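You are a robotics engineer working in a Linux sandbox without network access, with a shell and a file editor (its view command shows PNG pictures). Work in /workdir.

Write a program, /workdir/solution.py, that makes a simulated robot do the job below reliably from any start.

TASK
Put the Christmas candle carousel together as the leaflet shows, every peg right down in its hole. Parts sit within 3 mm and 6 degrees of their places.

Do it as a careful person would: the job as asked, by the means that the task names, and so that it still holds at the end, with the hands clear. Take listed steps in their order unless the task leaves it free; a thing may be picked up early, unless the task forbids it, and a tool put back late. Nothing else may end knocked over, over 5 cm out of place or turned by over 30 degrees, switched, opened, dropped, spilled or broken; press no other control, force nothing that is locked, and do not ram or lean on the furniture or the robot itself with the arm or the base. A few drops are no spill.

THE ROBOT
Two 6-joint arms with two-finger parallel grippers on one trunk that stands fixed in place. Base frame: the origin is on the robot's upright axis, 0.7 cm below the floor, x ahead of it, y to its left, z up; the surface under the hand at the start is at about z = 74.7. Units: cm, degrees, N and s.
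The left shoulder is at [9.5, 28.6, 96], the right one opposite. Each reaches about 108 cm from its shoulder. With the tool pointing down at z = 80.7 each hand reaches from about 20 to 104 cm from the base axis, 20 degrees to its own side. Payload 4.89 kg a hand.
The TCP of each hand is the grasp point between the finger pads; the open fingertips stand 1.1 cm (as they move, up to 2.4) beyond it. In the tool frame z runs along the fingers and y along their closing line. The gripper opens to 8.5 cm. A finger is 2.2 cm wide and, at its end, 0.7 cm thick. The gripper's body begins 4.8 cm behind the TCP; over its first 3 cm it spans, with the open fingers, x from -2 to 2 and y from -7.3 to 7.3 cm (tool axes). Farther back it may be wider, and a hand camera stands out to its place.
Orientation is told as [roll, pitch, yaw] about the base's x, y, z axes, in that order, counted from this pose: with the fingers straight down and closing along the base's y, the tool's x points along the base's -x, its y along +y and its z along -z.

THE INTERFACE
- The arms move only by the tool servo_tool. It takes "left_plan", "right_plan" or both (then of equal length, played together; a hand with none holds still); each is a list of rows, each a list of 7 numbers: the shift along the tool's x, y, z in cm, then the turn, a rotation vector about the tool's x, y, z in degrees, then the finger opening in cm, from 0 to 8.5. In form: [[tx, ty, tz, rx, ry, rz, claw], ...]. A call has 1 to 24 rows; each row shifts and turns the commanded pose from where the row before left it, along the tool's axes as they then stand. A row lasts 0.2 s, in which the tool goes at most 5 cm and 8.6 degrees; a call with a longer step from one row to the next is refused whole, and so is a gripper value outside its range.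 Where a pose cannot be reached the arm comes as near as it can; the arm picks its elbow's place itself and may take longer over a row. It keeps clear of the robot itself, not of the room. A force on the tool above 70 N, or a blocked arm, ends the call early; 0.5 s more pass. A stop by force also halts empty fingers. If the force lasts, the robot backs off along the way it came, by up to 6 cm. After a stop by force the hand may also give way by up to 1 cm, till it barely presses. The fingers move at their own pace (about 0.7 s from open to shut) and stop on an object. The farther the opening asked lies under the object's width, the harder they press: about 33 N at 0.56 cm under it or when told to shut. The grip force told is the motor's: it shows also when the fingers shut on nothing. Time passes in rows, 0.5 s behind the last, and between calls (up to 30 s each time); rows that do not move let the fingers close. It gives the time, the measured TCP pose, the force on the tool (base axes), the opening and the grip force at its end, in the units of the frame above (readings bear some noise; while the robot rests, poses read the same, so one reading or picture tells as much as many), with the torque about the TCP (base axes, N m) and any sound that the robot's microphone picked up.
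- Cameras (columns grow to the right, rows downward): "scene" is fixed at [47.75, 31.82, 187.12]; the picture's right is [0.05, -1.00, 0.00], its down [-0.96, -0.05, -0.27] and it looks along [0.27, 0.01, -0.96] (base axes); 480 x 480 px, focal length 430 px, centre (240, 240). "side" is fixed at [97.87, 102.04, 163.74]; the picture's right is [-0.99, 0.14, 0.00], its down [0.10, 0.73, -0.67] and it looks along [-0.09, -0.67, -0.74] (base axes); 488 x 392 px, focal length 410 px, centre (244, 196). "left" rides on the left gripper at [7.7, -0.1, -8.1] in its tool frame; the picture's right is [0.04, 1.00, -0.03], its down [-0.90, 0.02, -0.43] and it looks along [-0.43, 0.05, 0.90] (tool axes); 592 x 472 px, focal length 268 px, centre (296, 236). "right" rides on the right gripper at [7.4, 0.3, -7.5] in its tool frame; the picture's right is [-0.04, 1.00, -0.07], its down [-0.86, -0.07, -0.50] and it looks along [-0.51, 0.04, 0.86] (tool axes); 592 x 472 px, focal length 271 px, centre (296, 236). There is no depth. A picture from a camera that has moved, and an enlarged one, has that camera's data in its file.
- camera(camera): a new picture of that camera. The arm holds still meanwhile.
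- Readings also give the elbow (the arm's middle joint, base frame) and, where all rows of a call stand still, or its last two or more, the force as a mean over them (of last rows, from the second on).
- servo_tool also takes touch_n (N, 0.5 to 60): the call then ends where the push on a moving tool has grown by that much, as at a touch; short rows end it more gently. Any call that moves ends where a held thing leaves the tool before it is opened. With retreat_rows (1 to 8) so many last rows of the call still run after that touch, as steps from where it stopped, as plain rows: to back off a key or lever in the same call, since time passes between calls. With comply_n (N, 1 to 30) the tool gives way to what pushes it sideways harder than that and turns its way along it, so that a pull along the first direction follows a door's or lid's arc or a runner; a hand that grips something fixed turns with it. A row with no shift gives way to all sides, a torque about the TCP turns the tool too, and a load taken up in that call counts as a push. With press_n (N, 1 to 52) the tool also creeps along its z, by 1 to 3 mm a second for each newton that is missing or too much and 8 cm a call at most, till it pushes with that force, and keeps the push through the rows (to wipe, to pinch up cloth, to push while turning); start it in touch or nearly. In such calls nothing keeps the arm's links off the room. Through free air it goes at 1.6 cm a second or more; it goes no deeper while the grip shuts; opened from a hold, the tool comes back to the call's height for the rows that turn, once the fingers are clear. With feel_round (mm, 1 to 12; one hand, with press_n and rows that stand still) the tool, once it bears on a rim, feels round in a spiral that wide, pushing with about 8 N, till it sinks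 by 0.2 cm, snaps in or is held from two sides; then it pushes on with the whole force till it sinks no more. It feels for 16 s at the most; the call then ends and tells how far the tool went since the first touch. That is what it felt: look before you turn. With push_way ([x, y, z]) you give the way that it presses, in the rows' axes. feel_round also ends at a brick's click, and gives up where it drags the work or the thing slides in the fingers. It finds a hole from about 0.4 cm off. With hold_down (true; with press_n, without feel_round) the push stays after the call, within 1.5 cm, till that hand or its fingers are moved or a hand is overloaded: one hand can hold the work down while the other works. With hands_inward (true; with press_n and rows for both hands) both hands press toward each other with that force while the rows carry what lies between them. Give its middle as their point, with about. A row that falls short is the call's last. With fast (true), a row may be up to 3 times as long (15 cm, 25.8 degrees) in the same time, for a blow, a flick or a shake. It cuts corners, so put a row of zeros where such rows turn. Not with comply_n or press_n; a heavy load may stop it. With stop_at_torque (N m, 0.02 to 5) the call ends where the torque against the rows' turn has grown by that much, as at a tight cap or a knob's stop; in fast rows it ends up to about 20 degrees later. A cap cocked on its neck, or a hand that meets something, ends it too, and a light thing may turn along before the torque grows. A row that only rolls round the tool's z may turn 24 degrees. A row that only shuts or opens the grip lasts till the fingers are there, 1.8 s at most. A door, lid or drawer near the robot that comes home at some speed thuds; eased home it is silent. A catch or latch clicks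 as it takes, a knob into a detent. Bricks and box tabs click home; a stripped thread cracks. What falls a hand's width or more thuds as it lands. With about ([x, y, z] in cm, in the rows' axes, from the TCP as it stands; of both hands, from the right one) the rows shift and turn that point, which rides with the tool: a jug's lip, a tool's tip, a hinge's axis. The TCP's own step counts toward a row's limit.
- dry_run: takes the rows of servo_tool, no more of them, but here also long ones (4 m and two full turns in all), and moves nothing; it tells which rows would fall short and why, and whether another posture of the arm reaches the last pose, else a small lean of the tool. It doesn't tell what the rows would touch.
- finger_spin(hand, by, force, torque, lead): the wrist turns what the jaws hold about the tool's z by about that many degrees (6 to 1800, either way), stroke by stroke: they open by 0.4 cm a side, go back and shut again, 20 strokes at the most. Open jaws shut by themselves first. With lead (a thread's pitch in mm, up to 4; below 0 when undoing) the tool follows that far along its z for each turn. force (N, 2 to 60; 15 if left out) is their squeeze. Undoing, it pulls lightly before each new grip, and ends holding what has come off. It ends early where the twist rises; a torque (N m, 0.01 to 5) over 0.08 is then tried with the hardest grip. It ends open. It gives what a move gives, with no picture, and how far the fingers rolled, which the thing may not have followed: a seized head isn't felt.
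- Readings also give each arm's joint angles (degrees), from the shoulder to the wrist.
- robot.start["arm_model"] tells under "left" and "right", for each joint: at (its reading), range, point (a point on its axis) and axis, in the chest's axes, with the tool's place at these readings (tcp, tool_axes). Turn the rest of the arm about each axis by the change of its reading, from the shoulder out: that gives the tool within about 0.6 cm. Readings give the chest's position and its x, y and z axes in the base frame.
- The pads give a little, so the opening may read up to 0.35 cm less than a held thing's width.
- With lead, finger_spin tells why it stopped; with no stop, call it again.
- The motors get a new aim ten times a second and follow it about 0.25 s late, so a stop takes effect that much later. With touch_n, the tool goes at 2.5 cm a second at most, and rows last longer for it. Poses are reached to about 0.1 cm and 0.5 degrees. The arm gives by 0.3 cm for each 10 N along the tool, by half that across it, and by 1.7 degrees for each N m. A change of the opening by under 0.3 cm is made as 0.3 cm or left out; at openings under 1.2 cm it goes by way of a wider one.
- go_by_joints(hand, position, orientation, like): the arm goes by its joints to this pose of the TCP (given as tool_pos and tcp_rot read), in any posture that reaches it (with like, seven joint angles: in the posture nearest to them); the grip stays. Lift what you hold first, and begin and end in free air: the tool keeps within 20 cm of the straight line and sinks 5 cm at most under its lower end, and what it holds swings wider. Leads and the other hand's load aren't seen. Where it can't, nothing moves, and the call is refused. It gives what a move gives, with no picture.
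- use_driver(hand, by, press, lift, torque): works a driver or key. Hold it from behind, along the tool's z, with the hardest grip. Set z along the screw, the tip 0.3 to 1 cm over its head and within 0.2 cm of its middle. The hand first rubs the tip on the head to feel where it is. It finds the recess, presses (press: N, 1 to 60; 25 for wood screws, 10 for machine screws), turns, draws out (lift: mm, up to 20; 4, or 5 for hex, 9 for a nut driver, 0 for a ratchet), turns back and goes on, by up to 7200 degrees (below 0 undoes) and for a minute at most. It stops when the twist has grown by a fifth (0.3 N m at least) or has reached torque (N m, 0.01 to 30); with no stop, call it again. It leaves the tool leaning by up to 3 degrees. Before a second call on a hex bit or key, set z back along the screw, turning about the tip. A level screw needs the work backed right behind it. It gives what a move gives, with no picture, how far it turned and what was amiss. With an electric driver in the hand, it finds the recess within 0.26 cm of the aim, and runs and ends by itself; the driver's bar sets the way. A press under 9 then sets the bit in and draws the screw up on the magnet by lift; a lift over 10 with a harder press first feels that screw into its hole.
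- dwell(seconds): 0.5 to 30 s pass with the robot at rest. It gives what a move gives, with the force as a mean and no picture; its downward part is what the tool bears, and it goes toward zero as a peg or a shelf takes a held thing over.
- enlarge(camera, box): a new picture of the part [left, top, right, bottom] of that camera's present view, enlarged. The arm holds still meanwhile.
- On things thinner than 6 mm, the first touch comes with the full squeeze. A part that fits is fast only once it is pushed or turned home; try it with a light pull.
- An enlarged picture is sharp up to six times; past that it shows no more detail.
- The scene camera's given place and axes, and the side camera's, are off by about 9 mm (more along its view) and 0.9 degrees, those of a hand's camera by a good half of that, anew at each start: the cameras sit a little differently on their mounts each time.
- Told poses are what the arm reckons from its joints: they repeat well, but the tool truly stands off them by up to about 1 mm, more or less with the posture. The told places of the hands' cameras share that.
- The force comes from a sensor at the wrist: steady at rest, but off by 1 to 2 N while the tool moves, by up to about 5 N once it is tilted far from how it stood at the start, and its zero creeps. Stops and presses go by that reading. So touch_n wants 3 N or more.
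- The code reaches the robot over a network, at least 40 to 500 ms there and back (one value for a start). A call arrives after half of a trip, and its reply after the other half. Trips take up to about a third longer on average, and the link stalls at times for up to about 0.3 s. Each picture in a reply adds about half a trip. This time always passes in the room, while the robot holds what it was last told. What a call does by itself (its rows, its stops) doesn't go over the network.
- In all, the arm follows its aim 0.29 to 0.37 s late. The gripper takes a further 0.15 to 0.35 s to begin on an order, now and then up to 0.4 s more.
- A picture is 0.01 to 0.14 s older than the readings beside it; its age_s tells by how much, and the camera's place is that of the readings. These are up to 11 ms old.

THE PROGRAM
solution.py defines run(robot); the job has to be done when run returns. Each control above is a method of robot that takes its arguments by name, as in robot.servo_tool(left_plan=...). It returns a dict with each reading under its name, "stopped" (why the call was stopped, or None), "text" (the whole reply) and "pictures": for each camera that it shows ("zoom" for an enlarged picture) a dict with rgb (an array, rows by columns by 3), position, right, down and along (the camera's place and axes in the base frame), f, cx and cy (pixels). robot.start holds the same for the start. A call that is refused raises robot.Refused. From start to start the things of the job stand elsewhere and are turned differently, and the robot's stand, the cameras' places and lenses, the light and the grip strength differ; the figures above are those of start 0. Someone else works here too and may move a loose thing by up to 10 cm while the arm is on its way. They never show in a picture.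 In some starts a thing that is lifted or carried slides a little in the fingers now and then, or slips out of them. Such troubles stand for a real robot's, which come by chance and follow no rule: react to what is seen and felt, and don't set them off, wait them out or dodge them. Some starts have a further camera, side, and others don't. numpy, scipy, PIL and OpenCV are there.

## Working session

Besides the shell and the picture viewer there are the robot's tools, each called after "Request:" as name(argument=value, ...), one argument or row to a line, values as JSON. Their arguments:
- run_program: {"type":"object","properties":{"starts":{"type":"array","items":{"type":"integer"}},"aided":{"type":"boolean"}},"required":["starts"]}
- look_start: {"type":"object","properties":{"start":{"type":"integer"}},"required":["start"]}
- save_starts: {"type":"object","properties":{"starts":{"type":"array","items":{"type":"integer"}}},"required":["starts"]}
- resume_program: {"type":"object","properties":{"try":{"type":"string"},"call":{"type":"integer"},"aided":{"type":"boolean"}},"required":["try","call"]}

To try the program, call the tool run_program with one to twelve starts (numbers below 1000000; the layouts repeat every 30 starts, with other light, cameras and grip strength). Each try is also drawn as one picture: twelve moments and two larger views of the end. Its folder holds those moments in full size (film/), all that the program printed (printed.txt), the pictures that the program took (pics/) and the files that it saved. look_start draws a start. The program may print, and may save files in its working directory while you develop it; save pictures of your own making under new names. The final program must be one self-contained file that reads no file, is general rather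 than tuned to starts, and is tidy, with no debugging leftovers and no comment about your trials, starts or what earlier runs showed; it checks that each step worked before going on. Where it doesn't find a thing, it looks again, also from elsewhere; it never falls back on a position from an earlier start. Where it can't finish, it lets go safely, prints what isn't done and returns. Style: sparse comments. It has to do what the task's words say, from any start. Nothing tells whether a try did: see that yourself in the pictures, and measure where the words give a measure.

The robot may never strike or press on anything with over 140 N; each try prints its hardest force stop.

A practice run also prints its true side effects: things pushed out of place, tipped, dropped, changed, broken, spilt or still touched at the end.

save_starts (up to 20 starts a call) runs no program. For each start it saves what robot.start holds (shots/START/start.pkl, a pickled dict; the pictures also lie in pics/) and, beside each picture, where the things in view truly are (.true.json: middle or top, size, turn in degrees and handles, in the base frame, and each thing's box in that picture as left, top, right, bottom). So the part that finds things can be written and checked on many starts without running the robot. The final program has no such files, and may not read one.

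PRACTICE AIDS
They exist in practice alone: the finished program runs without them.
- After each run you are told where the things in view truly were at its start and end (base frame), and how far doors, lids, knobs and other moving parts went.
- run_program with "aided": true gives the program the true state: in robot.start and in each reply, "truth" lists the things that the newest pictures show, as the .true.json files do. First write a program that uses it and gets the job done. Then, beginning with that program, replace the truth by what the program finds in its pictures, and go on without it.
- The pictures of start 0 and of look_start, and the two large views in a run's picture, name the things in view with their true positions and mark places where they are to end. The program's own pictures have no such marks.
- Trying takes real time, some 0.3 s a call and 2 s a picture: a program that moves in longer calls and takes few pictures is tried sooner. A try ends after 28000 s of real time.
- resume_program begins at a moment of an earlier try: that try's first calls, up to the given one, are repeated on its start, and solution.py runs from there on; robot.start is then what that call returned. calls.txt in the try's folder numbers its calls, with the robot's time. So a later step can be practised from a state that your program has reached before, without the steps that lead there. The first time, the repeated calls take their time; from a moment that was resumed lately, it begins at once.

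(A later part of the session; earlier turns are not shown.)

```bash
cd /workdir && cat > dev/ends_more.py <<'EOF'
D={
258:"82.3 29.5 92.4 82.3 29.5 87.3 82.3 29.5 83.4 82.2 29.5 75.4 -142 38 82.9 34.7 81.2 81.1 20.1 76.7 83.4 39.0 79.8 87.7 33.7 78.4 87.5 28.9 81.2 91.7 28.4 76.7 91.7 28.3 79.8 78.0 34.9 78.4 77.1 30.1 81.2 83.4 39.0 76.7 72.8 30.6 79.8 86.5 24.1 78.4",
261:"79.4 26.3 93.7 79.4 26.3 88.4 79.5 26.3 84.5 79.4 26.3 76.4 -133 -43 84.7 26.5 82.3 69.8 26.0 77.7 69.7 26.0 80.8 84.2 31.5 79.4 79.3 31.7 82.3 79.7 16.6 77.7 89.0 26.6 80.8 74.3 31.2 79.4 74.1 26.1 82.3 89.1 26.6 77.7 79.7 16.7 80.8 74.6 21.2 79.4",
263:"80.3 30.8 92.5 80.3 30.9 87.3 80.3 30.8 83.5 80.3 30.8 75.5 -124 -34 79.4 35.9 81.3 82.1 21.4 76.8 78.6 40.1 79.8 76.4 25.1 78.4 85.5 31.8 81.3 78.6 40.1 76.8 71.0 29.0 79.8 86.1 26.9 78.4 81.3 25.7 81.3 89.7 32.6 76.8 82.1 21.4 79.8 74.6 34.7 78.4",
265:"78.1 29.3 92.8 78.2 29.3 87.4 78.1 29.3 83.4 78.1 29.3 75.2 -131 139 78.5 23.9 81.2 77.4 39.2 76.5 77.5 39.2 79.7 82.8 34.7 78.2 83.5 29.7 81.2 78.8 19.4 76.5 88.0 29.9 79.7 83.5 24.6 78.2 72.7 28.9 81.2 88.0 30.0 76.5 68.3 28.7 79.7 72.7 34.0 78.2",
266:"78.3 34.9 94.2 78.3 34.8 88.6 78.3 34.8 84.4 78.3 34.8 75.8 -127 53 72.7 34.0 82.1 68.1 33.4 77.2 76.7 45.1 80.5 84.3 30.4 79.0 83.9 35.7 82.1 76.8 45.0 77.2 79.8 24.7 80.5 72.3 39.3 79.0 77.5 40.4 82.1 79.8 24.7 77.2 68.1 33.3 80.5 73.8 28.9 79.0",
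267:"77.7 37.0 93.6 77.7 37.0 88.0 77.7 37.0 83.8 77.7 37.0 75.3 -130 51 72.2 36.5 81.5 67.5 36.0 76.6 67.5 36.0 79.9 83.5 32.2 78.4 83.3 37.5 81.5 78.7 26.7 76.6 78.8 26.7 79.9 82.5 42.7 78.4 77.2 42.6 81.5 88.0 38.0 76.6 88.0 38.0 79.9 73.0 31.2 78.4",
269:"80.2 30.7 92.6 80.2 30.6 87.4 80.2 30.6 83.5 80.2 30.6 75.5 -126 -126 85.4 31.4 81.3 70.7 29.1 76.8 78.8 40.1 79.8 76.1 25.0 78.4 75.0 29.8 81.3 81.7 21.1 76.8 81.7 21.1 79.8 85.9 26.5 78.4 79.4 35.8 81.3 78.8 40.1 76.8 89.8 32.0 79.8 84.3 36.2 78.4",
}
EOF
(cd dev && python3 ends.py | tail -7); python3 dev/midpics.py 2 030; python3 dev/lastpics.py 2 030; python3 -c "
import cv2,numpy as np
cv2.imwrite('/tmp/both.png',cv2.resize(np.vstack([cv2.imread('/tmp/mid.png'),cv2.imread('/tmp/last.png')]),None,fx=.8,fy=.8,interpolation=cv2.INTER_AREA))"; cmp solution.py runs/030_start269/solution.py && cmp solution.py runs/028_start241/solution.py && echo same; cat runs/0{28,29,30}_*/printed.txt | sort | uniq -c
```

```text
258 scale 0.964 worst 1.2 mm (fan) roof turn 0.0
261 scale 0.980 worst 1.3 mm (pillar) roof turn 0.0
263 scale 0.964 worst 1.2 mm (candle) roof turn 0.0
265 scale 1.001 worst 1.5 mm (roof) roof turn 0.0
266 scale 1.041 worst 2.3 mm (candle) roof turn 0.0
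267 scale 1.041 worst 2.4 mm (candle) roof turn 1.0
269 scale 0.971 worst 1.9 mm (candle) roof turn 0.0
same
      1 Looking again: the fan has slipped out of the fingers
      1 Looking again: the holder has slipped out of the fingers
      1 Looking again: the roof has slipped out of the fingers
      1 Looking again: the turntable has slipped out of the fingers
     19 The carousel is complete.
```

View /tmp/both.png

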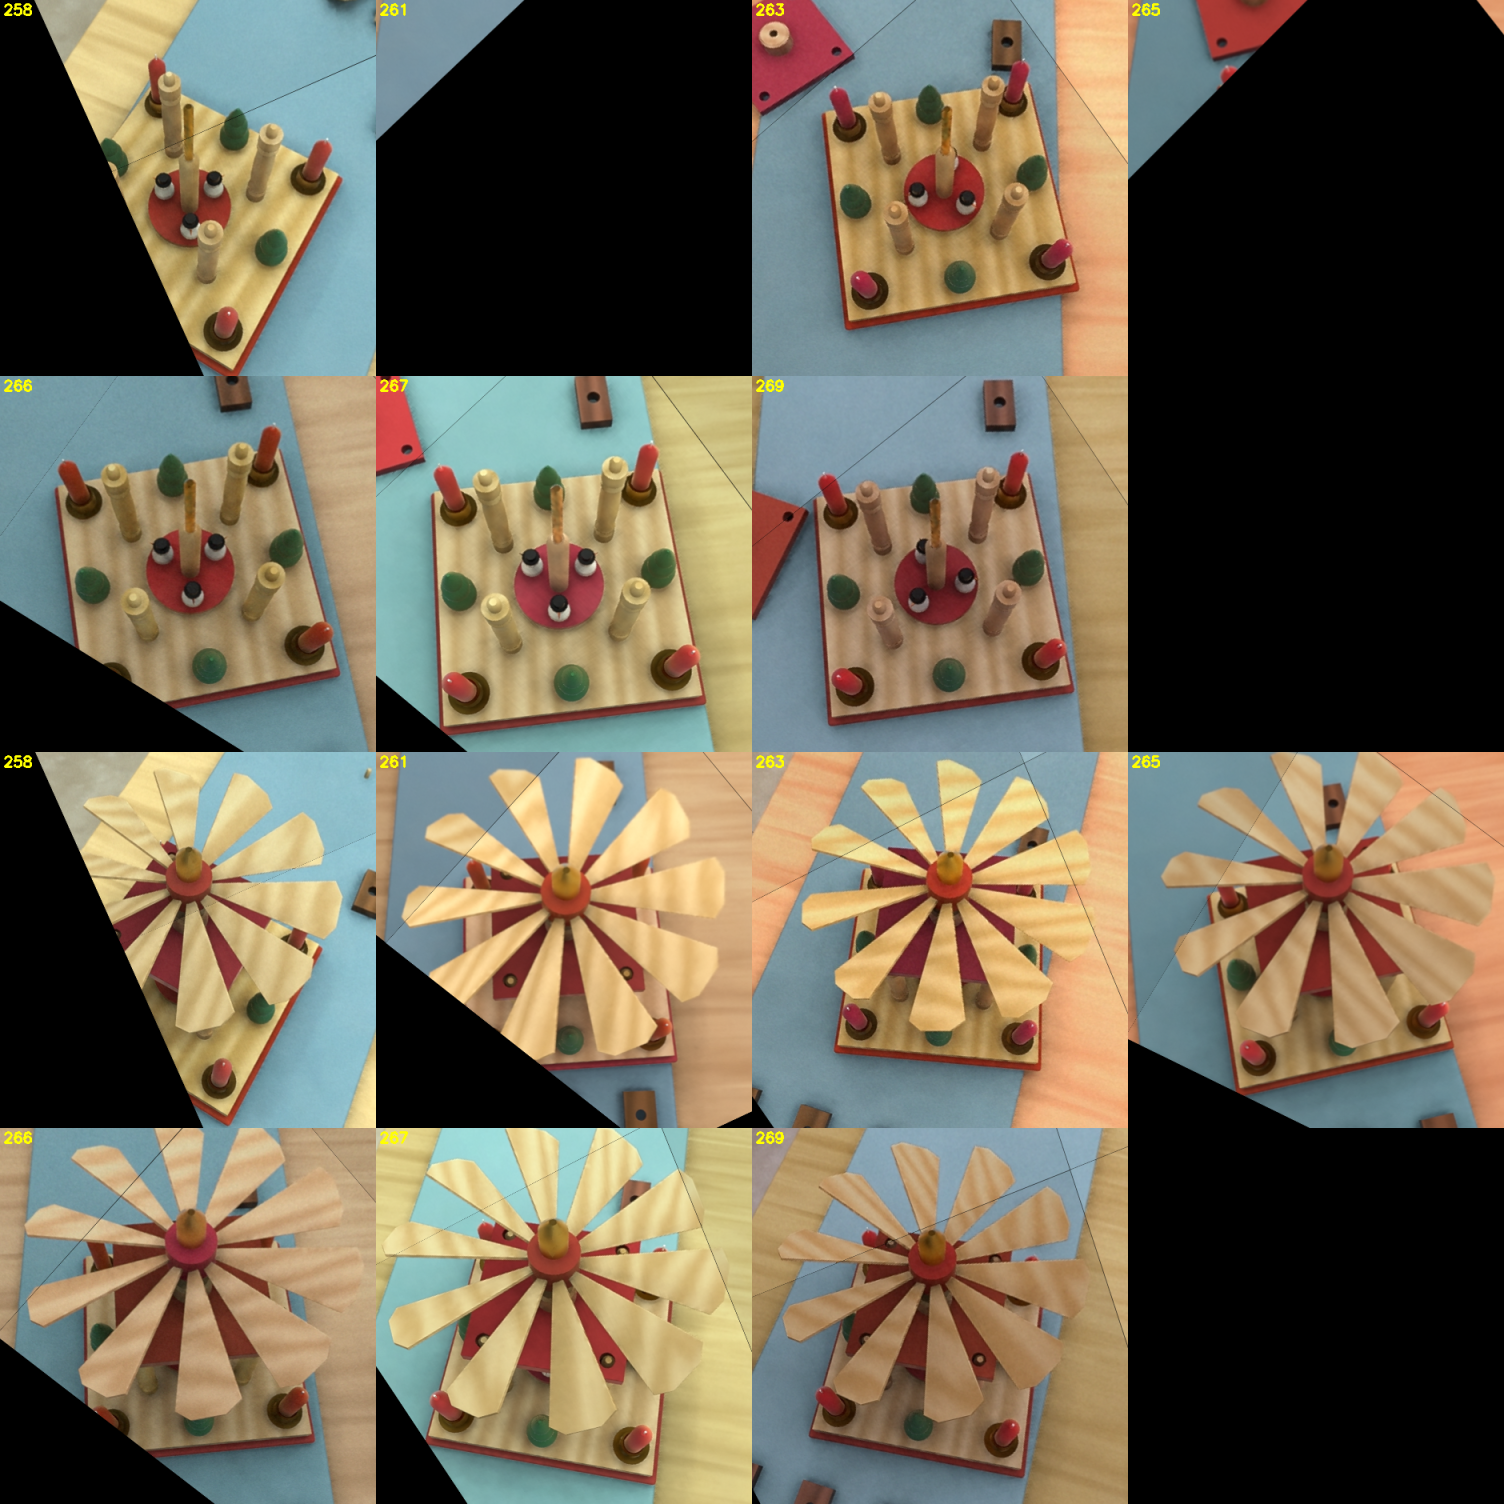

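```bash
cd /workdir && python3 dev/midpics.py 5 030
```

```text
(no output)
```

View /tmp/mid.png

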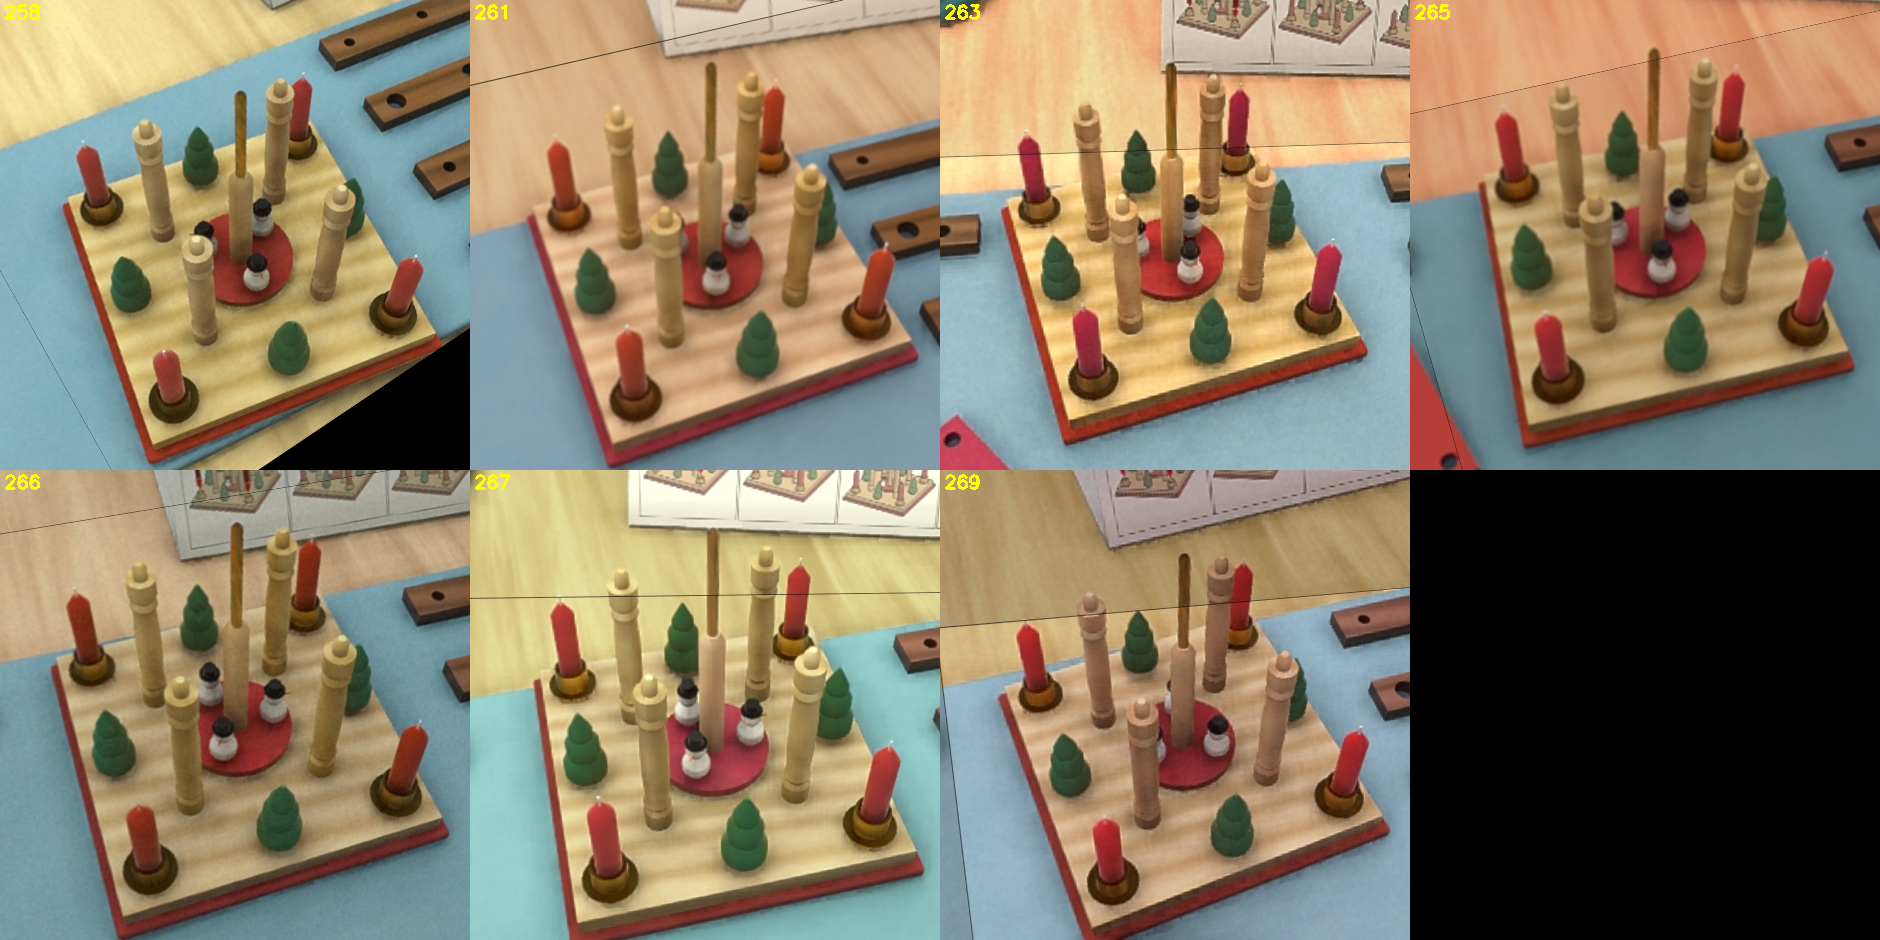

